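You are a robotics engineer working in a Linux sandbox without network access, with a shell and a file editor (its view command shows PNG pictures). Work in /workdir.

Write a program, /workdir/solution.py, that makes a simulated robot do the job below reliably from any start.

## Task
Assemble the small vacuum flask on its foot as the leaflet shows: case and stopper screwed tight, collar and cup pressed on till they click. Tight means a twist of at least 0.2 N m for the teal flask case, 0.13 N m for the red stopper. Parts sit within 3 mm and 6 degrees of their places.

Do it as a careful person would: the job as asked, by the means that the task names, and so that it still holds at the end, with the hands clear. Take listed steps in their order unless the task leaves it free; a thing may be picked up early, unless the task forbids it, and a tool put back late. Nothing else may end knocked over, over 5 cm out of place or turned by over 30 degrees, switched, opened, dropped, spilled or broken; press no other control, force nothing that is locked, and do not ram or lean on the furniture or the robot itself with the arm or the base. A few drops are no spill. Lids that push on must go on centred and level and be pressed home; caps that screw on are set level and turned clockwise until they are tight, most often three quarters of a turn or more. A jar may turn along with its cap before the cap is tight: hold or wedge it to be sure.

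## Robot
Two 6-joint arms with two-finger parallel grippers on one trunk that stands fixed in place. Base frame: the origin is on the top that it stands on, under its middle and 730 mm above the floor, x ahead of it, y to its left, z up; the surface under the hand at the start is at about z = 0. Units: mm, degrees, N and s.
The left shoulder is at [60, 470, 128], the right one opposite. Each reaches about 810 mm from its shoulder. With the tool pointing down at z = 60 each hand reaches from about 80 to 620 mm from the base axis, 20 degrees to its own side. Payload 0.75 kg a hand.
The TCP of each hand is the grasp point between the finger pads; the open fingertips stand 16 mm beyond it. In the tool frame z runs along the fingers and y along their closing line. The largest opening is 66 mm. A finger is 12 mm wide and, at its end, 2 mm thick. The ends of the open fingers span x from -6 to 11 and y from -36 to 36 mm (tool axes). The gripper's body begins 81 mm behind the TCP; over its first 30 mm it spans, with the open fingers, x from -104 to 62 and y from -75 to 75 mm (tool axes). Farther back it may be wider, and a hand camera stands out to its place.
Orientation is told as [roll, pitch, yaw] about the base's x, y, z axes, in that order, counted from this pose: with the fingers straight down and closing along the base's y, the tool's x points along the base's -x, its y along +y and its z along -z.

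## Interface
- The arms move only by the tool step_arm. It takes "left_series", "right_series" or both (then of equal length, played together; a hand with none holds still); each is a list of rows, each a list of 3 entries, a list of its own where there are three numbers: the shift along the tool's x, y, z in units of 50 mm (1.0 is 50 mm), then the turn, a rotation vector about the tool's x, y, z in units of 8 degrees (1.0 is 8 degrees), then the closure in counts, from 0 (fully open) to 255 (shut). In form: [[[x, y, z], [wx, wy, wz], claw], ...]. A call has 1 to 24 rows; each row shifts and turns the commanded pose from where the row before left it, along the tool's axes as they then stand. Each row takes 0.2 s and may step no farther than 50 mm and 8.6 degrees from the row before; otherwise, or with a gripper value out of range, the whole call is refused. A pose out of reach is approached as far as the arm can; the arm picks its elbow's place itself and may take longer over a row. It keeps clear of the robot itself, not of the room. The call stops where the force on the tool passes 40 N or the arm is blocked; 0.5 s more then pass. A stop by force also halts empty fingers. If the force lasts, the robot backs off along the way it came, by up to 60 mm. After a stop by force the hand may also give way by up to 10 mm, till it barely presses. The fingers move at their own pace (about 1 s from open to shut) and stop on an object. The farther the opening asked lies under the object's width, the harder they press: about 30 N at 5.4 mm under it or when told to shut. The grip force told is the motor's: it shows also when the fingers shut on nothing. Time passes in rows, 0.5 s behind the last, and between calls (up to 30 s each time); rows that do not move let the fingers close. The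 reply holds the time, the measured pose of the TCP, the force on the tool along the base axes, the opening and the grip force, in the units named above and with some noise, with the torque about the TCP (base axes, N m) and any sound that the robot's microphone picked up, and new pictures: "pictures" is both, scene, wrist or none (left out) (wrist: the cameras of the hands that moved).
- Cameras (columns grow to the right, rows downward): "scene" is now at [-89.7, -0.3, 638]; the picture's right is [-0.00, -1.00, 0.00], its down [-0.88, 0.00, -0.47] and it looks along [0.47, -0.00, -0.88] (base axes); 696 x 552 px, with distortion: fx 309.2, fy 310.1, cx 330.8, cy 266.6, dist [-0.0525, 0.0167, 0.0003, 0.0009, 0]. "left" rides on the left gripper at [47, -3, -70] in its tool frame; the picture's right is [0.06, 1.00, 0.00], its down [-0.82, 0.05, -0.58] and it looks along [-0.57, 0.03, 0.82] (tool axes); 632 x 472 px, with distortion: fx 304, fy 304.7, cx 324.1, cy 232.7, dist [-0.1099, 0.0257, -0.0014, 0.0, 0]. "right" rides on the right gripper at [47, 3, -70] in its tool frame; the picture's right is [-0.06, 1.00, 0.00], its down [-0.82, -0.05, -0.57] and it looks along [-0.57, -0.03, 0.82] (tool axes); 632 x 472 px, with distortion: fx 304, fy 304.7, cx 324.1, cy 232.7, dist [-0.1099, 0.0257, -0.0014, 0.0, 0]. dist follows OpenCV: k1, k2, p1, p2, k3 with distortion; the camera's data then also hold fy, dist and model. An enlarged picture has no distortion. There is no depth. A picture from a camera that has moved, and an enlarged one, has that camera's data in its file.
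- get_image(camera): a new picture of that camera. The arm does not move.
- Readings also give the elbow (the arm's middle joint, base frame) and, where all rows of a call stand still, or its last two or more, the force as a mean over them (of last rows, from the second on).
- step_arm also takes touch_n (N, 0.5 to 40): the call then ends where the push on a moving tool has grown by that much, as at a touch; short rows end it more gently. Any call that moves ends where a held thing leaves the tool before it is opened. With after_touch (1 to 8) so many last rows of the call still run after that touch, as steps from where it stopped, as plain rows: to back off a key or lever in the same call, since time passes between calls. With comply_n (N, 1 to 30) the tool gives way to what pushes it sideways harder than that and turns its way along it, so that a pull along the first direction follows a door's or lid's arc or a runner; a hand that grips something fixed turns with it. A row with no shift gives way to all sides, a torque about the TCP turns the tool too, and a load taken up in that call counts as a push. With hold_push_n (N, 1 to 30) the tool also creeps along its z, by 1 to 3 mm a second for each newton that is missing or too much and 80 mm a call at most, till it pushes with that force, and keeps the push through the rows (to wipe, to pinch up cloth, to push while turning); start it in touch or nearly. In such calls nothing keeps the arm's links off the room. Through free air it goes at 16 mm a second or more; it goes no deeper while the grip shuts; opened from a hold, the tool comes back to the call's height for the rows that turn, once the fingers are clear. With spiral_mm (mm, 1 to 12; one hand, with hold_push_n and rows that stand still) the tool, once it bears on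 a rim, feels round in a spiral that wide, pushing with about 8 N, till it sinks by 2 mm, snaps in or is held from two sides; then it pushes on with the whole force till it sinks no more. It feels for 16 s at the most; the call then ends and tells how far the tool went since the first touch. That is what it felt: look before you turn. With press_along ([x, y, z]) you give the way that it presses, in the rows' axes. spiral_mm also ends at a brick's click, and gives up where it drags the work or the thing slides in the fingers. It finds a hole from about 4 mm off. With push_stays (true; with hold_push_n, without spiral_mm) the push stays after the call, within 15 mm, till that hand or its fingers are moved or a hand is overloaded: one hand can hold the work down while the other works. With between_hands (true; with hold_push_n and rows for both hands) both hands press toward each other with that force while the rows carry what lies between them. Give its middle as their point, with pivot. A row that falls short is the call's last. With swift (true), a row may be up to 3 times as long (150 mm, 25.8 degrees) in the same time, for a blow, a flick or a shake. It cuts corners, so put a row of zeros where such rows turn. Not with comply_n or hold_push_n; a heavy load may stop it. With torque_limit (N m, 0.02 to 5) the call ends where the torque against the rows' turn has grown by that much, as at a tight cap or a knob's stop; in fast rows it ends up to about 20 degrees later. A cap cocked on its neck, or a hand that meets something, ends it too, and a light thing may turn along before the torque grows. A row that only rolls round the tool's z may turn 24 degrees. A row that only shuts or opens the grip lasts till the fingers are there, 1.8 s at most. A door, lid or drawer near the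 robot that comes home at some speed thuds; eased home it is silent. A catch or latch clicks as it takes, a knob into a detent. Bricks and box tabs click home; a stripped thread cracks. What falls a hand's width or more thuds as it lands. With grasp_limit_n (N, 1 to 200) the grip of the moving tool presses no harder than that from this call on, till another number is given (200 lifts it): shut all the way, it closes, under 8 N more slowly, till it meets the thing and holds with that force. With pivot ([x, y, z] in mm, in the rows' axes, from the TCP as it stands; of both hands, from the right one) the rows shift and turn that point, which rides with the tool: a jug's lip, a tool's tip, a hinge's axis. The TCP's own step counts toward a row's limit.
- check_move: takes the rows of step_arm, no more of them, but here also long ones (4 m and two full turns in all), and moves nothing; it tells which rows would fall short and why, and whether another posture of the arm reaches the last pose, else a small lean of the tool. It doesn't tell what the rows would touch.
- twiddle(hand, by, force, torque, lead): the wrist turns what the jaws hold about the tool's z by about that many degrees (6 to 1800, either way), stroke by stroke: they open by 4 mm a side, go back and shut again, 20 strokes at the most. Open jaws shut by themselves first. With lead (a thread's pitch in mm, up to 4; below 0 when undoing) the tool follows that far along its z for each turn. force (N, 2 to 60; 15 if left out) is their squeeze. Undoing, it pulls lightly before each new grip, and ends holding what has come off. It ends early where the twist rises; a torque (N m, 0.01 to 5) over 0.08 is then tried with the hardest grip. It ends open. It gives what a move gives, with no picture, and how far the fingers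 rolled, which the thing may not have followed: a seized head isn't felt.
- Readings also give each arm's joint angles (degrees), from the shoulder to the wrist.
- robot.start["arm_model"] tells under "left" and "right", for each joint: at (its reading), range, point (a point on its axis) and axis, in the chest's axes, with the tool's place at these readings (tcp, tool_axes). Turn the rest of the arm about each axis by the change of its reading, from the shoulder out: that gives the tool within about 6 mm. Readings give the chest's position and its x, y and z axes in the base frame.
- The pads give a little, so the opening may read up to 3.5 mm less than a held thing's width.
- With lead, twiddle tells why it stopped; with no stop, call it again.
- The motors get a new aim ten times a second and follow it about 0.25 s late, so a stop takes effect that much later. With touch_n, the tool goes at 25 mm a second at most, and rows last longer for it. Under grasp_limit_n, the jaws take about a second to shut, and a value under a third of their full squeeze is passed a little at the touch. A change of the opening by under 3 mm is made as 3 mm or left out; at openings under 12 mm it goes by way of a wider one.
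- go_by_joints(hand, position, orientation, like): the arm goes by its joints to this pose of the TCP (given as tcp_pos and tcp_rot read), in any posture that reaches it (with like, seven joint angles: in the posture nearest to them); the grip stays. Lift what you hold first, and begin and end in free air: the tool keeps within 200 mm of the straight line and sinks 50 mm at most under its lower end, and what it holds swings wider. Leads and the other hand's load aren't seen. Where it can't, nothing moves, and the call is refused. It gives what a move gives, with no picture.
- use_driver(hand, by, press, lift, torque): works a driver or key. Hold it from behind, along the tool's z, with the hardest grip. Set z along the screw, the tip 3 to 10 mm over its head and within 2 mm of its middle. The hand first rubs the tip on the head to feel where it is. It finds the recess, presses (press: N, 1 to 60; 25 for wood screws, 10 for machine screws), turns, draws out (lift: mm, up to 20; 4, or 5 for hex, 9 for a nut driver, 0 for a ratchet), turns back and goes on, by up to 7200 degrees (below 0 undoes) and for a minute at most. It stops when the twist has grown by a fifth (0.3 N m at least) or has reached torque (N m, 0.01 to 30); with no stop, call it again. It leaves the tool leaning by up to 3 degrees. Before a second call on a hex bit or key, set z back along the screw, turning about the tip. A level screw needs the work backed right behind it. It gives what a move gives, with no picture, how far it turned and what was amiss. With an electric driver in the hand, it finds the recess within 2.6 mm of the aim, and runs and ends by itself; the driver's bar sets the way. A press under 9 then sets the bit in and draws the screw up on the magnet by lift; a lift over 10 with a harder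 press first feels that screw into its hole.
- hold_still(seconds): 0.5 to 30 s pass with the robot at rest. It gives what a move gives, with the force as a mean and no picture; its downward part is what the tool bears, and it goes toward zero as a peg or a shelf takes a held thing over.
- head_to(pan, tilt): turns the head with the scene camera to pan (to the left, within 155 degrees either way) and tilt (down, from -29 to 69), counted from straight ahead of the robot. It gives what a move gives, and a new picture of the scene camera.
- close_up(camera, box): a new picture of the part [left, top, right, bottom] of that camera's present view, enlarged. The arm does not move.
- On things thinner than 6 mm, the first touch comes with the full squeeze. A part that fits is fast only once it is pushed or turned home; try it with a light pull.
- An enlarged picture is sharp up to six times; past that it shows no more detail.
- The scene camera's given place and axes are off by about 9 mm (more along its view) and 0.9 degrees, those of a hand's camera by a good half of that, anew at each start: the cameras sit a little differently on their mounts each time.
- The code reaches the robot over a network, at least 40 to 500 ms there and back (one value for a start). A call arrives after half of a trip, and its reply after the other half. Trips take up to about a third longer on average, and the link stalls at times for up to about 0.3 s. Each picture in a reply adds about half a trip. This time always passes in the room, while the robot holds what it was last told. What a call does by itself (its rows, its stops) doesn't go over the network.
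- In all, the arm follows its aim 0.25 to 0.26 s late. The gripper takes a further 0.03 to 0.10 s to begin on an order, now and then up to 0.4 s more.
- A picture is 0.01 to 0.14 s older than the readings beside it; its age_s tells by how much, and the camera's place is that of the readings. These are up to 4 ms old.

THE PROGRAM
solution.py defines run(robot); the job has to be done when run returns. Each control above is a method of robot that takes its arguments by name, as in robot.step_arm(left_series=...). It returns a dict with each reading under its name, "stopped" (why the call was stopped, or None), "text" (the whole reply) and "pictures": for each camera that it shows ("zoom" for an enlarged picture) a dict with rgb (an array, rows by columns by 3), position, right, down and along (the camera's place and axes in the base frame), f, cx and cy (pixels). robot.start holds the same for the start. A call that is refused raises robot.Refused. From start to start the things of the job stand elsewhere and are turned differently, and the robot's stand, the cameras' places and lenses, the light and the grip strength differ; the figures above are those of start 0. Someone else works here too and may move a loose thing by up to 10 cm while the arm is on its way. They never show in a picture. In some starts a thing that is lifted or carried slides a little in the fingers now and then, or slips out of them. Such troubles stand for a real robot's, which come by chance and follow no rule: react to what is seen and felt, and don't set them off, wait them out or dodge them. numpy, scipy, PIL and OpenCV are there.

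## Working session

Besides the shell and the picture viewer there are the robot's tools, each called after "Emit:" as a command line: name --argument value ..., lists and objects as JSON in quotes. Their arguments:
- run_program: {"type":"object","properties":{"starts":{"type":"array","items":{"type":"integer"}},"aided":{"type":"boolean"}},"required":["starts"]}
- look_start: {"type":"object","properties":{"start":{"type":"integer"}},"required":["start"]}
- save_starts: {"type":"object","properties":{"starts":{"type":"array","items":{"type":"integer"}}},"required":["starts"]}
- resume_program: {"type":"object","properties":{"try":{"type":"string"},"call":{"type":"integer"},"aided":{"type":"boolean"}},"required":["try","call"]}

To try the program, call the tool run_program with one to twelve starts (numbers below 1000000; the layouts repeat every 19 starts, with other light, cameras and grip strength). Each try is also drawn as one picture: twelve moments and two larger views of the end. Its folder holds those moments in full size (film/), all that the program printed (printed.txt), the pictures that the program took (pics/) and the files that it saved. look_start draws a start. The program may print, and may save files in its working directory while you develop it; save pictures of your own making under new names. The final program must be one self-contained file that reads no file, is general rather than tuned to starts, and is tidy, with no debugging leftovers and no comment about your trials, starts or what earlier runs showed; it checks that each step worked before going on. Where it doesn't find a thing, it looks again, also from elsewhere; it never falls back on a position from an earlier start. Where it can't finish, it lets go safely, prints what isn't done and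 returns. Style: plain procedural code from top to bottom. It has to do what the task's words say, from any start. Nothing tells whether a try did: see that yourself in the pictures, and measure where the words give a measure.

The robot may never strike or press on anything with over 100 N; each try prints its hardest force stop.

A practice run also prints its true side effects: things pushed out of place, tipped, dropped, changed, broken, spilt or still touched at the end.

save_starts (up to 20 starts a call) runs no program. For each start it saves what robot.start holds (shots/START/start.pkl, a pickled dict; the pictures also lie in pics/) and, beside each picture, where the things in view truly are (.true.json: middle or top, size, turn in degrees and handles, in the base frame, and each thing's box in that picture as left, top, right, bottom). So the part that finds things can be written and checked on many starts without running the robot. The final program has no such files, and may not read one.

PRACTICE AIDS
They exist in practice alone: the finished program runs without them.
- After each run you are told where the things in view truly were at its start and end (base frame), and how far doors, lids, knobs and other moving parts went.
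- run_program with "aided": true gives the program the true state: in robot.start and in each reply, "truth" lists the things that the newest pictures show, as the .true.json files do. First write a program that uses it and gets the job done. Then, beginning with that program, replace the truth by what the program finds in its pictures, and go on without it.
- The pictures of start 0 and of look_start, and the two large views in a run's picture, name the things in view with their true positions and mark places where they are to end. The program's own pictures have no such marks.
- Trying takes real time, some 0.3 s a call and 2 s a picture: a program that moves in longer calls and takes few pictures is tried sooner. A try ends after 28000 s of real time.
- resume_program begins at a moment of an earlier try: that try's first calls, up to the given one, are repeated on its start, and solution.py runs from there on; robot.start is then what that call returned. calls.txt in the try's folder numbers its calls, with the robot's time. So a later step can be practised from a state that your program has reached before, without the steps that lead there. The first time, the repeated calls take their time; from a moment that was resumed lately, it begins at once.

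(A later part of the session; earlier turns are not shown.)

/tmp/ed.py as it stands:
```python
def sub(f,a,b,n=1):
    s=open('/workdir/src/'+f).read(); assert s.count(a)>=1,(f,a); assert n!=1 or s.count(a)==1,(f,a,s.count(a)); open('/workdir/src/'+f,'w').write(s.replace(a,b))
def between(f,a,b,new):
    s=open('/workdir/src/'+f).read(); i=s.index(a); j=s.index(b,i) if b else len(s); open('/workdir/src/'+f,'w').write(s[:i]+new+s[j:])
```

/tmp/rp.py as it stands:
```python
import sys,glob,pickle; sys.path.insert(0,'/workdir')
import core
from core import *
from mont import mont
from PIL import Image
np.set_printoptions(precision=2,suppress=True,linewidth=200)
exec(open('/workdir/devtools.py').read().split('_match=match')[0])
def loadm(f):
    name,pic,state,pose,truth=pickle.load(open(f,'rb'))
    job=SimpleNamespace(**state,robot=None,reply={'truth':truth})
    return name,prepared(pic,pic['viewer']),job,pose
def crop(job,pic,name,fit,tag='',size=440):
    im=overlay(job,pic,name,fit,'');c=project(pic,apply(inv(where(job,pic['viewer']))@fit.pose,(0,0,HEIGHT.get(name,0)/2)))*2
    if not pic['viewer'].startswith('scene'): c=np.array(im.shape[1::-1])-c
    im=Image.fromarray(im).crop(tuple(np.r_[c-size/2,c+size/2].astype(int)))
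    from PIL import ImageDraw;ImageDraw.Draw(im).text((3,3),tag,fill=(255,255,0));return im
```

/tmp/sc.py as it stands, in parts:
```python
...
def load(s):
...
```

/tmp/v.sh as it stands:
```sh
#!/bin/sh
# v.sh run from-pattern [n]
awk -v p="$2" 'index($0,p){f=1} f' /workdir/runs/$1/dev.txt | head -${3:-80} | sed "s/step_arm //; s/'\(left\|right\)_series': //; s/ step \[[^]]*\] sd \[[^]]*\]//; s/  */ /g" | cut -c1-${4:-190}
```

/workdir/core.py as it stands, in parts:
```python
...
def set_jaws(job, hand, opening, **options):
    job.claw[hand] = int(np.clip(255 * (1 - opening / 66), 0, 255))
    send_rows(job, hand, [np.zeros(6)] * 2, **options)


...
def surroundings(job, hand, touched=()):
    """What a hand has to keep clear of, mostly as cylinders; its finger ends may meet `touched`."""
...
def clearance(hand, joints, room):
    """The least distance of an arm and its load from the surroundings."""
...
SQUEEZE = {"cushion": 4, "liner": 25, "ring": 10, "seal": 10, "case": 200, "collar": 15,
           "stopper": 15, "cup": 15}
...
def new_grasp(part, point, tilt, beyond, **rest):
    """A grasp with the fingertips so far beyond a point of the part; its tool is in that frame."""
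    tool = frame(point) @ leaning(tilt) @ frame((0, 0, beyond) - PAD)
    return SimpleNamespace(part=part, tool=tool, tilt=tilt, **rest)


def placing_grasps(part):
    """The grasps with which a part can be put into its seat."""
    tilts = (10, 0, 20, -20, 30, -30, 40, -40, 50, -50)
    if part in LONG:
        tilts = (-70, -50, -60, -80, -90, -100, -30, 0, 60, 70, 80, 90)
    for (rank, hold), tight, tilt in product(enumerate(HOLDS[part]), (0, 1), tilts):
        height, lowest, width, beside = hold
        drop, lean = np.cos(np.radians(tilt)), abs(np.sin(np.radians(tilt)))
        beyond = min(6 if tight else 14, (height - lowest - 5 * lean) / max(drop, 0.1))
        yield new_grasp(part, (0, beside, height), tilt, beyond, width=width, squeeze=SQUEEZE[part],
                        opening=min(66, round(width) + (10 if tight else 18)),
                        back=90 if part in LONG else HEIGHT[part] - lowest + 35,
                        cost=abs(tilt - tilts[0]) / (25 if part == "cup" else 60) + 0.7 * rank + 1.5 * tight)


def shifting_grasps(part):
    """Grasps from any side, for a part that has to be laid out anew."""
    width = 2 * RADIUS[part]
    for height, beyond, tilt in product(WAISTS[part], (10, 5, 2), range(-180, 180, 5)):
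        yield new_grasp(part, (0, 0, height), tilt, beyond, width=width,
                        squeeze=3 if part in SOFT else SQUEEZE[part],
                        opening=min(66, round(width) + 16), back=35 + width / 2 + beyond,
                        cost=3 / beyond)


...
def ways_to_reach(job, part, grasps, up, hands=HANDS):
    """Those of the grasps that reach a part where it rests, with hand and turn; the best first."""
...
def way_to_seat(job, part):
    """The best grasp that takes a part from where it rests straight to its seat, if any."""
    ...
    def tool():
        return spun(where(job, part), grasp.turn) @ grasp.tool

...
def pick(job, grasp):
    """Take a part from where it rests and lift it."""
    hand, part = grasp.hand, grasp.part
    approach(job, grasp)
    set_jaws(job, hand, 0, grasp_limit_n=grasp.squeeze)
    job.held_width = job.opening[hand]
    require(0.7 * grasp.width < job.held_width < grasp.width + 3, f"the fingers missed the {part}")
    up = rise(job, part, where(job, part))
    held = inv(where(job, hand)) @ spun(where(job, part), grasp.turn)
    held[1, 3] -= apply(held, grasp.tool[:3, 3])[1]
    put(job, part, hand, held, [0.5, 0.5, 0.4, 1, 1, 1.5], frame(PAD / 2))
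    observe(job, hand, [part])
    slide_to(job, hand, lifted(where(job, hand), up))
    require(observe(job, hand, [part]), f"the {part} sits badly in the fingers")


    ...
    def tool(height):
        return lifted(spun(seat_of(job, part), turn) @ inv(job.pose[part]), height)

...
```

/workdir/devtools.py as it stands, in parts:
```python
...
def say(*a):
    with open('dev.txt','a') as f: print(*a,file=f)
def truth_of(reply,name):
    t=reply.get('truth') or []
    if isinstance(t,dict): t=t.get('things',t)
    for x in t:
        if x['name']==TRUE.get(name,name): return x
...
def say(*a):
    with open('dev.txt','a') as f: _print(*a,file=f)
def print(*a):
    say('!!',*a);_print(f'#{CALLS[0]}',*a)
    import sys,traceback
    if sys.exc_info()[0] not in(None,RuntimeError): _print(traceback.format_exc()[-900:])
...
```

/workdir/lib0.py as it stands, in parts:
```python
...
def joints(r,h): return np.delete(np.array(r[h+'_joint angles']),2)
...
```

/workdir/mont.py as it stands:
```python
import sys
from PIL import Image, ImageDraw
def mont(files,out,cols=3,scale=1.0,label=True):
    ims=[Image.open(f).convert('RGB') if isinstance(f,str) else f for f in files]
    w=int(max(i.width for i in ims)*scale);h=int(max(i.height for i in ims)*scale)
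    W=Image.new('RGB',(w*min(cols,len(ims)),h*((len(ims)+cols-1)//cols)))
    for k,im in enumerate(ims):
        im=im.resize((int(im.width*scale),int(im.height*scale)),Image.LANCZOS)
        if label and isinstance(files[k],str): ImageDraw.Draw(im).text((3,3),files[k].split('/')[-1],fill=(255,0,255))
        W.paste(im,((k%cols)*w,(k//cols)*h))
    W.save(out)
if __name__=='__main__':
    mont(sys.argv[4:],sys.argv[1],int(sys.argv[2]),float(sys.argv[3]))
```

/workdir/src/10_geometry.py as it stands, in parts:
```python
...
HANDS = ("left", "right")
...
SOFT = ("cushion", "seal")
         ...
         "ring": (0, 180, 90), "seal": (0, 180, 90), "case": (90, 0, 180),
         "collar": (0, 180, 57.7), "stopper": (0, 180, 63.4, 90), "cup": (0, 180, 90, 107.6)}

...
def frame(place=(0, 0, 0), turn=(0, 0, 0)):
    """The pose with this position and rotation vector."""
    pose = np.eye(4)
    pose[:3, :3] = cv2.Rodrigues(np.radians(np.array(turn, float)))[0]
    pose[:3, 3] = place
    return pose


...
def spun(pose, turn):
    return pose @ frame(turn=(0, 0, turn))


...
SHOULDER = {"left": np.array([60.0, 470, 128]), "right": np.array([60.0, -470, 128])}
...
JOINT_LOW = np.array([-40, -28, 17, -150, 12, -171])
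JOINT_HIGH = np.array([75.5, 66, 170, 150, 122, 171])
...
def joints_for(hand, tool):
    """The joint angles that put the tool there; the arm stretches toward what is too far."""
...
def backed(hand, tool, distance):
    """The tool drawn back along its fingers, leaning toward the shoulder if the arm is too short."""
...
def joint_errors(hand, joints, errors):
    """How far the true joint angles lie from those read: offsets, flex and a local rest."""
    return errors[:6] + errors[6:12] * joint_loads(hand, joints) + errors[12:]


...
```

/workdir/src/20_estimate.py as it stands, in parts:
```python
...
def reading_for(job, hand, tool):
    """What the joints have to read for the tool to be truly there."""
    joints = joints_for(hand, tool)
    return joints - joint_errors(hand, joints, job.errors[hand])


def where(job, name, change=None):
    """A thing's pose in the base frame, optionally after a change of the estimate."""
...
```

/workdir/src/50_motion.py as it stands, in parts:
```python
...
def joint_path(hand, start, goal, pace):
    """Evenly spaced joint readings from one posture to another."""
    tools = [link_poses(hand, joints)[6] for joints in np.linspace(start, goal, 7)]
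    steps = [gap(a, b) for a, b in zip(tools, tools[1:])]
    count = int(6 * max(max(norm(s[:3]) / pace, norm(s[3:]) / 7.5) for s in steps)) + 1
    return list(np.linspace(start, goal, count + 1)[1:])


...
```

```bash
cd /workdir; sed -n 280,300p runs/030_start5/dev.txt | cut -c1-260; grep -n -i "seal" runs/029*/dev.txt | grep -v scene | head; ls runs | tail -5
```

```text
!! STATE ring true ([309.0, -319.0, 7.0], 0) est (array([ 305., -319.,    6.]), 0)
TIP part=seal tilt=55 width=38 squeeze=3 opening=54 back=56.0 cost=3.1 hand=left turn=270 [355. 240.  20.] axis [ 0.98  0.   -0.17]
> pick
  #230 481.1s step_arm l {'left_series': 2} at [247.7 470.8 279.6] F [0.7, 0.0, 0.8] open 55.1 grip 0.1  
  #231 486.4s step_arm l {'left_series': 22} at [466.1 116.5  52. ] F [-2.2, 1.3, 1.1] open 55.1 grip 0.1  
    045@232 left  seal share 0.74 n 247 surprise 0.8 step [-1.41 -1.28  0.11 -0.03  0.01  0.05] sd [2.29 2.29 0.8 ] est-true [ 0.21 -2.38 -0.39] tilt 0.0/0
  #233 489.1s step_arm l {'left_series': 3} at [465.6  98.1  38.7] F [-2.6, 1.8, 1.2] open 55.1 grip 0.0  
    046@234 left  seal share 0.81 n 243 surprise 0.8 step [ 0.15  0.17 -0.02 -0.05  0.04 -0.03] sd [0.22 0.84 0.33] est-true [ 0.67 -1.93 -0.51] tilt 0.0/0
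  #235 492.0s step_arm l {'left_series': 4} at [466.3  71.   20.5] F [-2.4, 1.8, 1.0] open 55.1 grip 0.2  
  #236 493.0s step_arm l {'left_series': 1} at [465.8  69.7  18. ] F [-2.9, 0.7, 0.5] open 55.1 grip 0.1  
  #237 496.4s step_arm l {'left_series': 2, 'grasp_limit_n': 3} at [466.2  68.8  17.3] F [-2.2, 1.3, 1.7] open 23.9 grip 3.4  
!! Trouble seal RuntimeError('the fingers missed the seal')
  #238 497.8s step_arm l {'left_series': 2} at [465.6  68.2  17.5] F [-2.2, 1.9, 2.0] open 36.4 grip 1.1  
  #239 499.6s step_arm l {'left_series': 5} at [463.3 105.2  39.1] F [3.4, -2.1, -2.4] open 36.1 grip 1.0  
  #240 504.9s step_arm l {'left_series': 22} at [249.8 468.7 280.3] F [1.4, 0.1, 1.4] open 35.9 grip 0.0  
> survey
< survey None cpu 0.7
TIP part=collar tilt=60 width=49.0 squeeze=15 opening=65 back=61.5 cost=3.1 hand=right turn=160 [ 200. -250.   30.] axis [ 0.    0.94 -0.34]
> pick
  #245 517.5s step_arm r {'right_series': 2} at [ 247.9 -472.   278.2] F [-0.3, -0.5, 0.0] open 65.5 grip 0.1  
  #246 523.2s step_arm r {'right_series': 24} at [ 224.9 -330.2   72.1] F [0.0, 0.3, 1.2] open 65.5 grip 0.1  
312:TIP part=seal tilt=-45 width=38 squeeze=3 opening=54 back=56.0 cost=3.1 hand=left turn=50 [356. 316.  21.] axis [ 0.68  0.68 -0.26]
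316:    047@255 left  seal share 0.69 n 301 surprise 1.3 step [-0.46  0.23  1.13 -0.07  0.06 -0.02] sd [2.15 2.18 0.61] est-true [-0.71 -4.69  0.63] tilt 0.1/0
318:    048@257 left  seal share 0.67 n 294 surprise 1.2 step [ 0.1   0.35  0.68 -0.04  0.   -0.01] sd [0.27 0.26 0.46] est-true [-0.74 -4.2   0.2 ] tilt 0.0/0
327:    049@266 left  seal share 0.62 n 260 surprise 1.2 step [-0.43  0.06 -0.31 -3.05  3.08 -2.04] sd [3.33 1.28 3.12] est-true [-1.29 -3.42 -0.82] tilt 4.4/0
329:!! Trouble seal RuntimeError('the seal slipped out of the fingers')
335:> look_closer seal
028_start1
028_start2
028_start3
029_start0
030_start5
```

```bash
cd /workdir; sed -n 318,345p runs/029_start0/dev.txt | cut -c1-240; grep -h "seal" runs/029_start0/printed.txt | cut -c1-200
```

```text
    048@257 left  seal share 0.67 n 294 surprise 1.2 step [ 0.1   0.35  0.68 -0.04  0.   -0.01] sd [0.27 0.26 0.46] est-true [-0.74 -4.2   0.2 ] tilt 0.0/0
  #258 472.7s step_arm l {'left_series': 4} at [115.8  45.   14.3] F [-0.8, 3.4, 2.6] open 54.1 grip 0.0  
  #259 473.7s step_arm l {'left_series': 1} at [116.3  42.1  14.1] F [0.5, 6.6, 4.5] open 54.4 grip 0.7  
  #260 474.7s step_arm l {'left_series': 1} at [116.   40.7  14.4] F [2.8, 3.3, 6.4] open 54.1 grip 0.5  
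  #261 475.8s step_arm l {'left_series': 1} at [116.2  41.1  14.1] F [5.9, 1.0, 9.6] open 54.1 grip 0.0  
  #262 476.7s step_arm l {'left_series': 1} at [116.2  41.1  14.2] F [5.3, -7.1, 7.7] open 54.1 grip 0.2  
  #263 477.7s step_arm l {'left_series': 1} at [116.   41.1  14.2] F [4.7, -9.7, 8.8] open 53.7 grip 0.1  
  #264 478.7s step_arm l {'left_series': 1} at [115.4  42.3  14.5] F [4.6, -9.7, 9.3] open 53.7 grip 0.0  
  #265 484.6s step_arm l {'left_series': 2, 'grasp_limit_n': 3} at [110.6  46.3  14.3] F [2.8, -0.2, 13.7] open 36.7 grip 4.6  
    049@266 left  seal share 0.62 n 260 surprise 1.2 step [-0.43  0.06 -0.31 -3.05  3.08 -2.04] sd [3.33 1.28 3.12] est-true [-1.29 -3.42 -0.82] tilt 4.4/0
LOST 267 stopped in row 4 (left hand): the held thing left the tool; the commanded pose is now the measured one None [('left', array([108.,  51.,  43.]), 16.7), ('right', array([ 244., -470.,  281.]), 66.0)]
!! Trouble seal RuntimeError('the seal slipped out of the fingers')
  #268 489.4s step_arm l {'left_series': 2} at [107.5  51.1  43.2] F [0.5, -0.7, -0.8] open 28.6 grip 0.0  
  #269 491.2s step_arm l {'left_series': 5} at [129.5  74.   72.3] F [1.8, -2.6, -1.5] open 28.6 grip 0.0  
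  #270 492.2s go_by_joints l {} at [129.6  74.   72.6] F [0.7, -0.5, 0.4] open 28.6 grip 0.1  
  #271 496.2s step_arm l {'left_series': 16} at [250.7 469.1 280.2] F [0.3, 1.2, -1.9] open 28.6 grip 0.0  
> survey
> look_closer seal
< look_closer None cpu 0.4
< survey None cpu 1.4
TIP part=collar tilt=60 width=49.0 squeeze=15 opening=65 back=61.5 cost=4.5 hand=right turn=280 [ 280. -210.   30.] axis [ 0.    0.94 -0.34]
> pick
  #277 505.6s step_arm r {'right_series': 2} at [ 244.  -469.7  280.6] F [-0.5, 0.1, 0.0] open 66.0 grip 0.1  
  #278 510.2s step_arm r {'right_series': 19} at [ 241.5 -138.    56.8] F [-1.3, -3.7, 0.2] open 66.0 grip 0.0  
    050@279 right collar share 0.76 n 297 surprise 2.0 step [-1.06 -1.09  2.16 -0.53  0.1  -0.14] sd [2.73 2.38 1.38] est-true [ 0.13 -5.51  1.65] tilt 0.5/0
  #280 512.8s step_arm r {'right_series': 3} at [ 243.6 -153.9   41.5] F [0.6, 4.3, -0.9] open 66.0 grip 0.0  
  #281 513.8s step_arm r {'right_series': 1} at [ 245.1 -154.4   43.1] F [-0.3, 3.1, -1.2] open 66.0 grip 0.0  
    051@282 right collar share 0.78 n 294 surprise 1.6 step [-0.1   0.6   0.49 -0.06  0.11 -0.07] sd [0.3  0.96 0.32] est-true [ 1.21 -3.3  -0.  ] tilt 0.1/0
#267 Trouble seal RuntimeError('the seal slipped out of the fingers')
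```

```bash
cd /workdir; python3 - <<'E'
exec(open('/tmp/ed.py').read())
sub('10_geometry.py','"collar": (0, 180, 57.7), "stopper": (0, 180, 63.4, 90), "cup": (0, 180, 90, 107.6)}','"collar": (0, 180, 57.7, 85), "stopper": (0, 180, 63.4, 90), "cup": (0, 180, 90, 105)}')
sub('60_plan.py','''        yield new_grasp(part, (0, beside, height), tilt, beyond, width=width, squeeze=SQUEEZE[part],
''','''        yield new_grasp(part, (0, beside, height), tilt, beyond, width=width, shut=0,
''')
sub('60_plan.py','''                        squeeze=3 if part in SOFT else SQUEEZE[part],
''','''                        shut=width - 5 if part == "seal" else 0,
''')
sub('80_steps.py','''    set_jaws(job, hand, 0, grasp_limit_n=grasp.squeeze)
''','''    set_jaws(job, hand, grasp.shut, grasp_limit_n=SQUEEZE[part])
''')
E
cat >> devtools.py <<'E'
_turn_down=turn_down
def turn_down(job,hand,rows,pace,torque):
    r=_turn_down(job,hand,rows,pace,torque)
    t={n:truth_of(job.reply,n) for n in('stopper','collar','case','foot')}
    say('   TURN',r,'j6',job.joints[hand][5].round(1),'T',job.reply[hand+'_torque'],[(n,x['centre'][2],x['yaw']) for n,x in t.items() if x])
    return r
E
./build.sh devtools.py; grep -n "squeeze" core.py
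```

```text
1668:# squeeze, and the twist (N m) to end at.
1693:    depth, opening, squeeze, torque = SCREWED[part]
1708:        set_jaws(job, hand, 0, grasp_limit_n=squeeze)
```

Emit:
run_program --starts '[0,4]' --aided true

```text
start 0: the program ran to its end; ended at 987 s after 541 calls; force stops 0; side effects: none; picture: runs/031_start0/film.png
truly, at the start (base frame, mm): black liner cushion middle [226.0, 178.0, 10.0], turned -175.0 degrees; silvered glass liner middle [260.0, 303.0, 24.0], turned 67.0 degrees; orange shoulder ring middle [93.0, 129.0, 7.0], turned -72.0 degrees; white mouth seal middle [108.0, 38.0, 6.0], turned -49.0 degrees; teal flask case middle [379.0, -123.0, 24.0], turned -6.0 degrees; cream pouring collar middle [251.0, -195.0, 11.0], turned -10.0 degrees; red stopper middle [420.0, 24.0, 15.0], turned -72.0 degrees; cream cup middle [272.0, -320.0, 29.0], turned -162.0 degrees; flask foot middle [250.0, 30.0, 16.0], turned -90.0 degrees; flask leaflet middle [575.0, -8.0, 133.0], turned -89.0 degrees
truly, at the end (base frame, mm): teal flask case middle [255.0, 40.0, 105.0], turned -114.0 degrees; cream cup middle [250.0, 30.0, 194.0], turned 150.0 degrees; burnt flower die middle [220.0, 640.0, 16.0], turned -90.0 degrees; silver foil guide middle [260.0, 820.0, 40.0], turned -90.0 degrees; new flower die middle [260.0, 820.0, 32.0], turned -90.0 degrees; black die frame middle [260.0, 820.0, 29.0], turned -90.0 degrees
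#122 Trouble: the ring is not where it was.
#541 The flask is assembled.

start 4: the program ran to its end; ended at 360 s after 236 calls; force stops 0; side effects: none; picture: runs/031_start4/film.png
truly, at the start (base frame, mm): black liner cushion middle [241.0, -145.0, 10.0], turned 88.0 degrees; silvered glass liner middle [391.0, 288.0, 24.0], turned -127.0 degrees; orange shoulder ring middle [281.0, -32.0, 7.0], turned -81.0 degrees; white mouth seal middle [201.0, 391.0, 6.0], turned -88.0 degrees; teal flask case middle [107.0, -135.0, 24.0], turned -36.0 degrees; cream pouring collar middle [360.0, -44.0, 11.0], turned 59.0 degrees; red stopper middle [414.0, 73.0, 15.0], turned -51.0 degrees; cream cup middle [335.0, -280.0, 29.0], turned 68.0 degrees; flask foot middle [250.0, 80.0, 16.0], turned -90.0 degrees; flask leaflet middle [574.0, 80.0, 133.0], turned -90.0 degrees
truly, at the end (base frame, mm): black liner cushion middle [249.0, 81.0, 27.0], turned 56.0 degrees; silvered glass liner middle [249.0, 81.0, 99.0], turned -28.0 degrees; orange shoulder ring middle [281.0, -32.0, 7.0], turned -81.0 degrees; white mouth seal middle [201.0, 391.0, 6.0], turned -88.0 degrees; teal flask case middle [107.0, -135.0, 24.0], turned -36.0 degrees; cream pouring collar middle [360.0, -44.0, 11.0], turned 59.0 degrees; red stopper middle [414.0, 73.0, 15.0], turned -51.0 degrees; cream cup middle [335.0, -280.0, 29.0], turned 68.0 degrees; burnt flower die middle [220.0, 690.0, 16.0], turned -90.0 degrees
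#134 Trouble: the liner sits askew.
#181 Trouble: no way is clear for the left arm.
#186 Trouble: no way is clear for the left arm.
#191 Trouble: no way is clear for the left arm.
#196 Trouble: no way is clear for the left arm.
#201 Trouble: no way is clear for the left arm.
#206 Trouble: no way is clear for the left arm.
#211 Trouble: no way is clear for the left arm.
#216 Trouble: no way is clear for the left arm.
#221 Trouble: no way is clear for the left arm.
#226 Trouble: no way is clear for the left arm.
#231 Trouble: no way is clear for the left arm.
#236 Trouble: no way is clear for the left arm.
#236 Not done: ring, seal, case, collar, stopper, cup.
```

```bash
cd /workdir; grep -n "TURN\|SEATED\|!!" runs/031_start0/dev.txt | cut -c1-230; /tmp/v.sh 031_start0 "> hold_collar" 12 200
```

```text
93:SEATED cushion 0 True [-0.5 -0.4  0.9] 0.1 ([249.0, 29.0, 27.0], 0)
153:SEATED liner 0 True [0.2 0.5 0.1] 0.3 ([250.0, 29.0, 99.0], 0)
168:!! Trouble: the ring is not where it was.
230:SEATED ring 0 True [-0.3  0.1  0.3] 1.0 ([250.0, 29.0, 152.0], 0)
289:SEATED seal 0 True [-0.1 -0.2  0.9] 0.2 ([250.0, 29.0, 172.0], 0)
369:SEATED case 8 True [ 0.1 -0.3  7.8] 0.1 ([256.0, 40.0, 113.0], 0)
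391:   TURN False j6 -138.8 T [-0.09, 0.12, 0.08] [('stopper', 15.0, -72.0), ('collar', 11.0, -10.0), ('case', 111.0, -57.0), ('foot', 16.0, -92.0)]
404:   TURN False j6 -139.4 T [0.17, 0.18, 0.03] [('stopper', 15.0, -72.0), ('collar', 11.0, -10.0), ('case', 108.0, 3.0), ('foot', 15.0, -92.0)]
416:   TURN False j6 -139.1 T [-0.07, 0.04, 0.07] [('stopper', 15.0, -72.0), ('collar', 11.0, -10.0), ('case', 106.0, 63.0), ('foot', 16.0, -92.0)]
427:   TURN True j6 -19.0 T [-0.05, 0.09, 0.0] [('stopper', 15.0, -72.0), ('collar', 11.0, -10.0), ('case', 105.0, -114.0), ('foot', 16.0, -91.0)]
429:   TURN True j6 -20.4 T [0.0, 0.07, -0.05] [('stopper', 15.0, -72.0), ('collar', 11.0, -10.0), ('case', 105.0, -116.0), ('foot', 16.0, -92.0)]
437:SEATED case 0 True [0.2 0.1 0.8] 0.2 ([255.0, 41.0, 105.0], 0)
496:SEATED collar 1.3 True [-0.2 -0.3  0.9] 0.3 ([250.0, 30.0, 194.0], 0)
520:SEATED collar 0 True [ 0.2 -0.1  0.2] 0.5 ([250.0, 30.0, 193.0], 0)
578:SEATED stopper 10 True [-0.4  0.   9.2] 0.7 ([250.0, 30.0, 212.0], 0)
624:   TURN False j6 -139.3 T [-0.16, 0.22, 0.05] [('stopper', 209.0, -48.0), ('collar', 193.0, 1.0), ('case', 105.0, -115.0), ('foot', 15.0, -91.0)]
637:   TURN False j6 -139.5 T [-0.36, 0.06, 0.05] [('stopper', 207.0, 11.0), ('collar', 193.0, 1.0), ('case', 105.0, -115.0), ('foot', 16.0, -91.0)]
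650:   TURN False j6 -139.5 T [-0.21, 0.01, 0.02] [('stopper', 205.0, 72.0), ('collar', 193.0, 1.0), ('case', 105.0, -114.0), ('foot', 16.0, -91.0)]
661:   TURN True j6 -20.7 T [-0.02, 0.04, -0.21] [('stopper', 203.0, -107.0), ('collar', 193.0, 1.0), ('case', 105.0, -114.0), ('foot', 16.0, -91.0)]
663:   TURN True j6 -21.0 T [0.08, 0.05, -0.01] [('stopper', 203.0, -107.0), ('collar', 193.0, 1.0), ('case', 105.0, -114.0), ('foot', 16.0, -91.0)]
673:SEATED stopper 0 True [0.4 0.2 0.1] 0.6 ([250.0, 30.0, 203.0], 0)
735:SEATED cup 1.5 True [-0.  -0.4  1.2] 0.2 ([250.0, 29.0, 195.0], 0)
759:SEATED cup 0 True [0.2 0.2 0.7] 0.6 ([250.0, 30.0, 194.0], 0)
766:!! The flask is assembled.
> hold_collar right
> from_beside right collar 11
< from_beside part=collar tilt=-90 opening=66 back=55 cost=1.0 hand=right turn=290 cpu 0.1
 #405 720.8s r {2} at [ 244.9 -471.4 280.7] F [-0.5, 0.3, 0.3] open 65.6 grip 0.1 
 #406 725.5s r {19} at [272.2 -33.3 192.8] F [0.7, 1.0, 0.3] open 65.6 grip 0.0 
 132@407 right collar share 0.84 n 185 surprise 1.2 est-true [-2.39 -3.93 0.87] tilt 0.4/0
 #408 728.1s r {3} at [263.4 -13.1 193.1] F [-1.2, -2.3, 0.2] open 65.6 grip 0.1 
 133@409 right collar share 0.90 n 186 surprise 1.5 est-true [-2.04 -3.14 1.05] tilt 0.2/0
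 #410 730.9s r {4} at [252.4 18.8 193.5] F [-2.7, -2.1, 0.8] open 65.6 grip 0.0 
 #411 732.0s r {1} at [252.2 20.3 191.9] F [-0.9, -0.8, 0.0] open 65.6 grip 0.0 
 #412 732.9s r {1} at [250.6 19.5 189.3] F [1.6, 2.3, -0.2] open 65.6 grip 0.0 
 #413 733.9s r {1} at [249.1 19.2 188.9] F [1.1, 1.7, -2.2] open 65.6 grip 0.1 
```

View /workdir/runs/031_start0/film.png

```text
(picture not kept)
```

```bash
cd /workdir; /tmp/v.sh 031_start4 "> mount liner" 140 200 | grep -v "^ #.* {.*at \[" | head -90
```

```text
> mount liner
> way_to_seat liner
< way_to_seat part=liner tilt=-70 width=47 shut=0 opening=65 back=90 cost=0.9 hand=left turn=180 cpu 1.0
> pick
 025@83 left liner share 0.56 n 225 surprise 1.6 est-true [ 1.79 -0.18 0.24] tilt 90.2/90
 026@85 left liner share 0.65 n 222 surprise 1.1 est-true [ 1.88 -0.2 -0.07] tilt 90.1/90
 027@89 left liner share 0.51 n 213 surprise 2.3 est-true [1.36 0.03 0.3 ] tilt 90.9/90
 028@91 left liner share 0.57 n 200 surprise 0.5 est-true [ 0.36 -0.64 0.95] tilt 90.5/90
< pick None cpu 2.4
> insert
 029@94 left liner share 0.54 n 200 surprise 0.6 est-true [-0.19 0.29 -0.97] tilt 0.5/1
 030@94 left foot share 0.82 n 243 surprise 1.7 est-true [ 1.36 1.19 -3.61] tilt 0.5/0
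 031@94 left cushion share 0.68 n 284 surprise 0.4 est-true [0.06 0.04 0.39] tilt 0.1/0
 #95 201.0s l {1} at seat+[ 1.6 -0.7 29.7] 0.3deg F [2.8, -2.8, -1.7] open 44.2 grip 22.1 
 #96 201.9s l {1} at seat+[ 0.6 0.8 27.3] 0.7deg F [3.0, -2.2, -2.4] open 44.2 grip 22.0 
> lower left liner 18.5 1.2
 #97 202.8s l {1} at seat+[ 1.7 1.1 24.3] 1.0deg F [-0.1, -0.8, 1.4] open 44.2 grip 21.7 
 #98 203.7s l {1} at seat+[ 0.3 0.9 24.5] 0.7deg F [0.5, -0.7, 0.3] open 44.2 grip 22.4 
 #99 204.6s l {1} at seat+[ 0.3 -0.1 21.9] 0.9deg F [1.7, -0.1, -0.7] open 44.2 grip 22.1 
 #100 205.4s l {1} at seat+[-0.2 0.2 18.8] 0.9deg F [1.0, -0.3, 0.2] open 44.2 grip 22.0 
< lower 18.77720694771216 cpu 0.0
 032@101 left liner share 0.61 n 201 surprise 0.4 est-true [-1.13 -0.38 -0.61] tilt 0.9/1
 033@101 left foot share 0.80 n 225 surprise 0.9 est-true [-0.44 0.46 -3.07] tilt 0.1/0
 034@101 left cushion share 0.53 n 81 surprise 1.8 est-true [ 1.13 3.38 -7.09] tilt 1.1/0
> lower left liner 15.0 0.8
 #102 208.8s l {1} at seat+[ 1. -0.4 20.4] 1.7deg F [1.3, -0.1, 0.5] open 44.2 grip 21.9 
 #103 209.6s l {1} at seat+[-0.4 0.3 19.1] 1.7deg F [1.2, 0.1, -0.1] open 44.2 grip 22.5 
 #104 210.5s l {1} at seat+[-0.3 0.3 17. ] 1.8deg F [0.6, 0.1, -0.3] open 44.2 grip 22.3 
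 #105 211.4s l {1} at seat+[-0.7 0.4 13.8] 1.8deg F [0.7, -0.7, 0.4] open 44.2 grip 22.3 
< lower 13.775916665375753 cpu 0.0
> lower left liner -1 1.2
 #106 212.3s l {1} at seat+[-0.1 -0.6 10.4] 1.8deg F [1.0, -0.6, 0.8] open 44.2 grip 22.2 
 #107 213.2s l {1} at seat+[-0.2 -1.8 8.4] 1.7deg F [2.0, -1.2, 1.1] open 44.2 grip 22.0 
 #108 214.1s l {1} at seat+[-0.2 -1. 6.5] 1.9deg F [1.0, -0.9, 4.3] open 44.2 grip 22.6 
 #109 215.0s l {1} at seat+[-0.2 -1.2 6.4] 1.9deg F [0.6, -0.5, 5.8] open 44.2 grip 22.3 
 #110 215.9s l {1} at seat+[-0.6 -2.3 6.2] 1.6deg F [-1.2, 1.4, 8.3] open 44.2 grip 22.3 
< lower 6.164301180621926 cpu 0.0
 #111 217.1s l {3} at seat+[-1.3 0.3 19.2] 1.7deg F [-0.1, -0.3, -3.2] open 44.2 grip 22.2 
 035@113 left liner share 0.55 n 200 surprise 0.9 est-true [-1.15 -1.18 0.17] tilt 0.4/1
 036@113 left foot share 0.76 n 246 surprise 0.9 est-true [-0.05 0.32 -2.56] tilt 0.2/0
 037@113 left cushion share 0.58 n 245 surprise 2.7 est-true [2.23 0.93 8.34] tilt 2.2/0
 #114 221.2s l {1} at seat+[ 1.9 -2.7 30.1] 0.4deg F [2.8, -2.0, -1.7] open 44.2 grip 22.3 
 #115 222.0s l {1} at seat+[-1.2 2.3 25.4] 0.4deg F [3.3, -2.6, -1.8] open 44.2 grip 22.3 
 #116 223.0s l {1} at seat+[-0.1 1.8 26. ] 0.1deg F [-0.7, 1.1, -2.3] open 44.2 grip 22.3 
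> lower left liner 18.5 1.2
 #117 223.9s l {1} at seat+[ 1.4 -1.5 28.8] 0.8deg F [-0.9, -0.2, -1.5] open 44.2 grip 21.9 
 #118 224.8s l {1} at seat+[ 1.1 -0.2 27.9] 0.7deg F [-2.5, 1.6, -1.0] open 44.2 grip 22.0 
 #119 225.7s l {1} at seat+[ 1.6 -0.6 26.3] 0.9deg F [0.2, -0.3, 0.4] open 44.2 grip 22.2 
 #120 226.6s l {1} at seat+[ 0.6 0.1 25. ] 0.6deg F [1.1, -0.5, 0.3] open 44.2 grip 22.2 
 #121 227.5s l {1} at seat+[ 0.4 0.2 23.1] 0.6deg F [-0.2, -0.9, -0.4] open 44.2 grip 22.3 
 #122 228.4s l {1} at seat+[ 0.3 0.4 20.4] 0.8deg F [0.4, -0.7, -0.3] open 44.2 grip 22.5 
 #123 229.2s l {1} at seat+[-0.1 0.5 17. ] 0.6deg F [0.1, 0.5, -0.2] open 44.2 grip 21.9 
< lower 16.991143838637296 cpu 0.0
 038@124 left liner share 0.58 n 201 surprise 0.3 est-true [-1.09 -0.87 -0.11] tilt 0.5/1
 039@124 left foot share 0.82 n 216 surprise 0.5 est-true [-0.3 0.09 -3.02] tilt 0.1/0
 040@124 left cushion share 0.65 n 77 surprise 1.1 est-true [ 3.12 3.73 10.21] tilt 2.9/0
> lower left liner 15.0 0.8
< lower 14.547901108957817 cpu 0.0
 #125 231.9s l {1} at seat+[ 0.9 -0.8 12. ] 1.0deg F [0.4, -1.5, 1.1] open 44.2 grip 22.1 
 #126 232.8s l {1} at seat+[-0.7 1.4 10. ] 0.9deg F [2.1, -1.4, -0.4] open 44.2 grip 21.6 
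 #127 233.7s l {1} at seat+[-0.6 0.3 10.6] 0.7deg F [0.7, -0.1, -0.9] open 44.2 grip 22.2 
> lower left liner -1 1.2
 #128 234.6s l {1} at seat+[ 0.4 -0.6 7.6] 1.0deg F [0.2, -0.3, 0.6] open 44.2 grip 22.3 
 #129 235.5s l {1} at seat+[ 0.4 -1.1 4.1] 0.9deg F [1.2, 0.1, 0.0] open 44.2 grip 21.7 
 #130 236.4s l {1} at seat+[ 0.9 -0.1 2.5] 1.1deg F [0.7, 0.0, -0.3] open 44.2 grip 22.2 
 #131 237.4s l {1} at seat+[ 1.6 0. -0.6] 1.4deg F [0.6, 0.2, 0.7] open 44.2 grip 21.9 
< lower -0.6294046524673291 cpu 0.0
> inspect left liner 0
 041@134 left foot share 0.83 n 329 surprise 1.6 est-true [-0.66 -0.37 -2.7 ] tilt 0.1/0
 042@134 left liner share 0.82 n 213 surprise 1.7 est-true [ 0.33 -0.58 0.94] tilt 0.4/0
SEATED liner 0 False [-1.9 -2.3 -7. ] 0.4 ([250.0, 82.0, 99.0], 0)
!! Trouble: the liner sits askew.
> survey
< survey None cpu 0.4
> mount liner
SEATED liner 0 False [-2.3 -2.7 -7.8] 0.4 ([250.0, 82.0, 99.0], 0)
> way_to_seat liner
< way_to_seat part=liner tilt=-70 width=47 shut=0 opening=65 back=90 cost=0.5 hand=right turn=300 cpu 4.7
> pick
 043@142 right liner share 0.80 n 225 surprise 1.0 est-true [-0.05 -0.89 -0.27] tilt 0.1/0
 044@144 right liner share 0.80 n 226 surprise 0.5 est-true [ 0.82 -0.48 0.24] tilt 0.3/0
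 045@148 right liner share 0.65 n 209 surprise 0.5 est-true [ 1.01 -0.26 0.43] tilt 0.8/0
 #149 272.5s r {4} at seat+[-1.5 -3.5 23.4] 0.9deg F [-0.6, 0.2, -2.6] open 45.3 grip 21.8 
 046@150 right liner share 0.50 n 209 surprise 0.6 est-true [1.53 0.3 0.97] tilt 0.9/1
< pick None cpu 2.3
> insert
 047@152 right liner share 0.65 n 209 surprise 0.5 est-true [1. 0.88 1.61] tilt 0.2/1
 048@152 right foot share 0.81 n 203 surprise 2.2 est-true [ 1.85 1.22 -2.21] tilt 0.4/0
 049@152 right cushion share 0.62 n 242 surprise 1.8 est-true [-0.2 -0.95 4.7 ] tilt 1.9/0
 #153 278.2s r {1} at seat+[-0.5 -1.2 36.9] 0.1deg F [-2.4, -3.0, -0.2] open 45.3 grip 22.4 
```

```bash
cd /workdir; grep -n "cushion" runs/031_start4/dev.txt | sed 's/  */ /g' | cut -c1-220 | sed -n 8,40p; /tmp/v.sh 031_start4 "#170" 45 170
```

```text
68: 019@58 right cushion share 0.76 n 288 surprise 2.1 step [ 0.36 0.02 -1.06 0.07 0.02 -0.01] sd [0.32 0.11 0.47] est-true [ 1.08 0.62 -0.33] tilt 0.1/1
72:> lower right cushion 14.3 1.2
76: 021@63 right cushion share 0.78 n 288 surprise 0.2 step [-0.27 -0.01 -0.47 0.1 0.67 0.01] sd [4.2 1.49 3.04] est-true [0.52 0.25 0.16] tilt 1.4/2
78:> lower right cushion 10.8 0.8
86:> lower right cushion -1 1.2
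93:> inspect right cushion 0
95: 024@75 right cushion share 0.72 n 284 surprise 1.3 step [-0.8 -0.34 0.61 0.16 -0.12 0. ] sd [0.71 0.72 1.23] est-true [0.62 0. 0.39] tilt 0.2/0
96:SEATED cushion 0 True [-0.8 -0.2 0.4] 0.2 ([249.0, 80.0, 27.0], 0)
124: 031@94 left cushion share 0.68 n 284 surprise 0.4 step [ 0.01 -0.02 0.29 -0.1 0.18 0. ] sd [0.27 0.32 0.64] est-true [0.06 0.04 0.39] tilt 0.1/0
135: 034@101 left cushion share 0.53 n 81 surprise 1.8 step [ 1.37 3.64 -7.21 0.61 -1.04 -0.57] sd [4.08 9.24 4.63] est-true [ 1.13 3.38 -7.09] tilt 1.1/0
153: 037@113 left cushion share 0.58 n 245 surprise 2.7 step [ 0.77 -1.43 14.94 -0.7 3.12 0.38] sd [4.14 9.22 5.4 ] est-true [2.23 0.93 8.34] tilt 2.2/0
168: 040@124 left cushion share 0.65 n 77 surprise 1.1 step [ 0.83 3.02 2.43 0.97 0.6 -0.41] sd [4.11 9.24 4.85] est-true [ 3.12 3.73 10.21] tilt 2.9/0
211: 049@152 right cushion share 0.62 n 242 surprise 1.8 step [-3.16 -4.59 -3.88 -0.55 -0.92 0.59] sd [4.14 9.24 5.14] est-true [-0.2 -0.95 4.7 ] tilt 1.9/0
 #170 294.6s r {1} at seat+[-1.7 -0.2 5.4] 1.0deg F [-0.2, 0.8, -0.4] open 45.3 grip 21.8 
 #171 295.5s r {1} at seat+[-0.4 -0.6 3.1] 0.7deg F [1.0, 1.1, 0.4] open 45.3 grip 22.5 
 #172 296.4s r {1} at seat+[-0.3 -1. -0.8] 0.8deg F [0.4, 0.4, -0.2] open 45.3 grip 22.7 
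< lower -0.7739955787472255 cpu 0.0
 #173 297.7s r {2} at [249.7 75.7 129.3] F [-0.9, -0.8, 0.9] open 65.3 grip 0.0 
 #174 299.4s r {5} at [269.4 38.7 140.4] F [1.7, 3.3, -0.1] open 65.3 grip 0.1 
> inspect right liner 0
 053@175 right foot share 0.81 n 315 surprise 2.2 est-true [-0.9 0.2 -3.35] tilt 0.1/0
 054@175 right liner share 0.78 n 222 surprise 0.6 est-true [ 0.16 -0.43 0.04] tilt 0.3/0
SEATED liner 0 True [ 0.4 0. -4.3] 0.3 ([249.0, 81.0, 99.0], 0)
< inspect None cpu 2.1
< insert None cpu 4.2
 #176 306.6s r {17} at [ 252.2 -469.2 277.5] F [1.7, 0.4, 1.3] open 65.3 grip 0.0 
< mount None cpu 11.2
> survey
< survey None cpu 0.4
> mount ring
> way_to_seat ring
< way_to_seat part=ring tilt=0 width=51 shut=0 opening=66 back=46 cost=1.4 hand=left turn=320 cpu 1.6
> pick
 #181 310.9s l {2} at [247.8 471.6 282. ] F [-0.2, -0.5, 0.5] open 65.2 grip 0.0 
!! Trouble: no way is clear for the left arm.
> survey
< survey None cpu 0.3
> mount ring
> way_to_seat ring
< way_to_seat part=ring tilt=0 width=51 shut=0 opening=66 back=46 cost=1.4 hand=left turn=320 cpu 1.6
> pick
 #186 315.3s l {2} at [247.8 471.6 282. ] F [0.7, -0.3, 0.3] open 65.2 grip 0.1 
!! Trouble: no way is clear for the left arm.
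> survey
< survey None cpu 0.4
> mount ring
> way_to_seat ring
< way_to_seat part=ring tilt=0 width=51 shut=0 opening=66 back=46 cost=1.4 hand=left turn=320 cpu 1.6
> pick
 #191 319.7s l {2} at [247.6 471.6 282. ] F [0.4, 0.0, -0.2] open 65.2 grip 0.1 
!! Trouble: no way is clear for the left arm.
> survey
< survey None cpu 0.4
> mount ring
> way_to_seat ring
< way_to_seat part=ring tilt=0 width=51 shut=0 opening=66 back=46 cost=1.4 hand=left turn=320 cpu 1.7
> pick
 #196 324.0s l {2} at [247.6 471.6 282. ] F [0.1, -0.8, 0.0] open 65.2 grip 0.1 
```

```bash
cd /workdir; cd runs/031_start4; python3 ../../mont.py /tmp/a.png 3 0.36 m023_*.jpg m024_*.jpg m031_*.jpg m034_*.jpg m037_*.jpg m040_*.jpg
```

```text
(no output)
```

View /tmp/a.png

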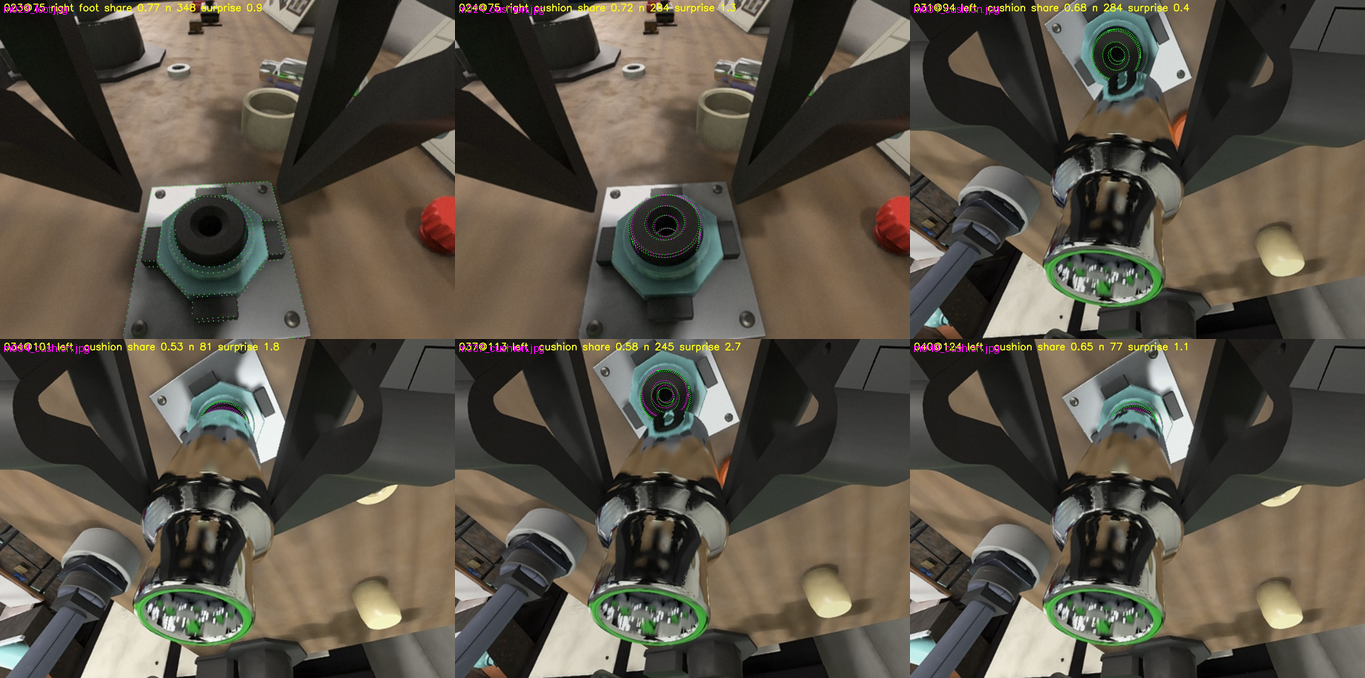

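```bash
cd /workdir; ls runs/031_start4/state*; cat > /tmp/p1.py <<'E'
exec(open('/tmp/rp.py').read())
st=pickle.load(open(sorted(glob.glob('runs/031_start4/state*'))[4],'rb'))
job=SimpleNamespace(**st,robot=None,reply={})
print(job.done,{h:job.joints[h] for h in HANDS})
g=way_to_seat(job,'ring');print(g.hand,g.tilt,g.turn,g.cost)
for w in ways_to_reach(job,'ring',placing_grasps('ring'),35)[:12]: print(w.hand,w.tilt,w.turn,round(w.cost,2))
hand=g.hand;tool=backed(hand,spun(where(job,'ring'),g.turn)@g.tool,g.back)
job.opening[hand]=66
room=surroundings(job,hand);goal=reading_for(job,hand,tool);print(goal,clearance(hand,joints_for(hand,tool),room))
for up,back in product((50,120,200,280),(0,100,200)):
    home=(SHOULDER[hand]+[100,0,0]-tool[:3,3])*[1,1,0]
    j=reading_for(job,hand,frame(home/norm(home)*back+[0,0,up])@tool)
    print(up,back,j,(j>JOINT_LOW).all() and (j<JOINT_HIGH).all(),[round(clearance(hand,q+joint_errors(hand,q,job.errors[hand]),room)) for q in joint_path(hand,goal,j,30)])
E
python3 /tmp/p1.py
```

```text
runs/031_start4/state009.pkl
runs/031_start4/state080.pkl
runs/031_start4/state139.pkl
runs/031_start4/state180.pkl
runs/031_start4/state185.pkl
runs/031_start4/state190.pkl
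runs/031_start4/state195.pkl
runs/031_start4/state200.pkl
runs/031_start4/state205.pkl
runs/031_start4/state210.pkl
runs/031_start4/state215.pkl
runs/031_start4/state220.pkl
runs/031_start4/state225.pkl
runs/031_start4/state230.pkl
runs/031_start4/state235.pkl
['cushion', 'liner'] {'left': array([ -0.61, -31.44, 109.09,   0.16, 101.66,  -4.28]), 'right': array([  0.31, -30.25, 109.04,  -1.22, 101.53,   0.87])}
left 0 320 1.4311502521319186
right 10 50 1.22
left 0 320 1.43
right 0 60 1.44
right 20 60 1.49
left 10 320 1.6
right -20 350 1.74
right 30 150 1.81
left 20 200 1.93
right -30 340 1.97
right 40 150 2.11
left -20 20 2.14
left 30 200 2.17
[66.01 45.   52.42  0.07 82.67 22.11] 31.920369021699088
50 0 [66.01 44.37 44.02  0.07 91.71 22.11] True [33, 32]
50 100 [63.78 21.13 83.65  0.07 75.31 19.88] True [15, -2, -11, -2, 3]
50 200 [ 60.33   3.69 108.44   0.07  67.94  16.43] True [13, -8, -12, -5, 1, -13, -7, 16]
120 0 [ 66.01  54.19  11.46   0.07 114.39  22.1 ] False [39, 42, 42, 52, 55]
120 100 [63.78 19.16 73.16  0.07 87.79 19.88] True [18, 4, 20, 10, 5, 5]
120 200 [60.33  0.29 98.81  0.07 81.01 16.43] True [15, -4, 11, 7, 10, -4, -9, 8, 26]
200 0 [ 66.01  47.74  11.43   0.07 120.85  22.1 ] False [35, 35, 35, 53, 52, 47, 53]
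200 100 [ 63.78  21.33  54.37   0.07 104.39  19.88] True [24, 14, 34, 29, 24, 27, 51, 73]
200 200 [60.33  0.06 83.75  0.07 96.29 16.43] True [19, 4, 24, 17, 12, 12, 19, 34, 49, 62, 73]
280 0 [ 66.01  42.06  11.4    0.07 126.53  22.1 ] False [33, 32, 35, 48, 46, 43, 56, 80, 102]
280 100 [ 63.78  36.55  11.36   0.07 132.04  19.87] False [31, 28, 35, 48, 47, 43, 57, 81, 104, 126, 147]
280 200 [ 60.33   4.56  62.22   0.07 113.28  16.42] True [22, 10, 32, 28, 22, 30, 53, 75, 97, 117, 135, 153]
```

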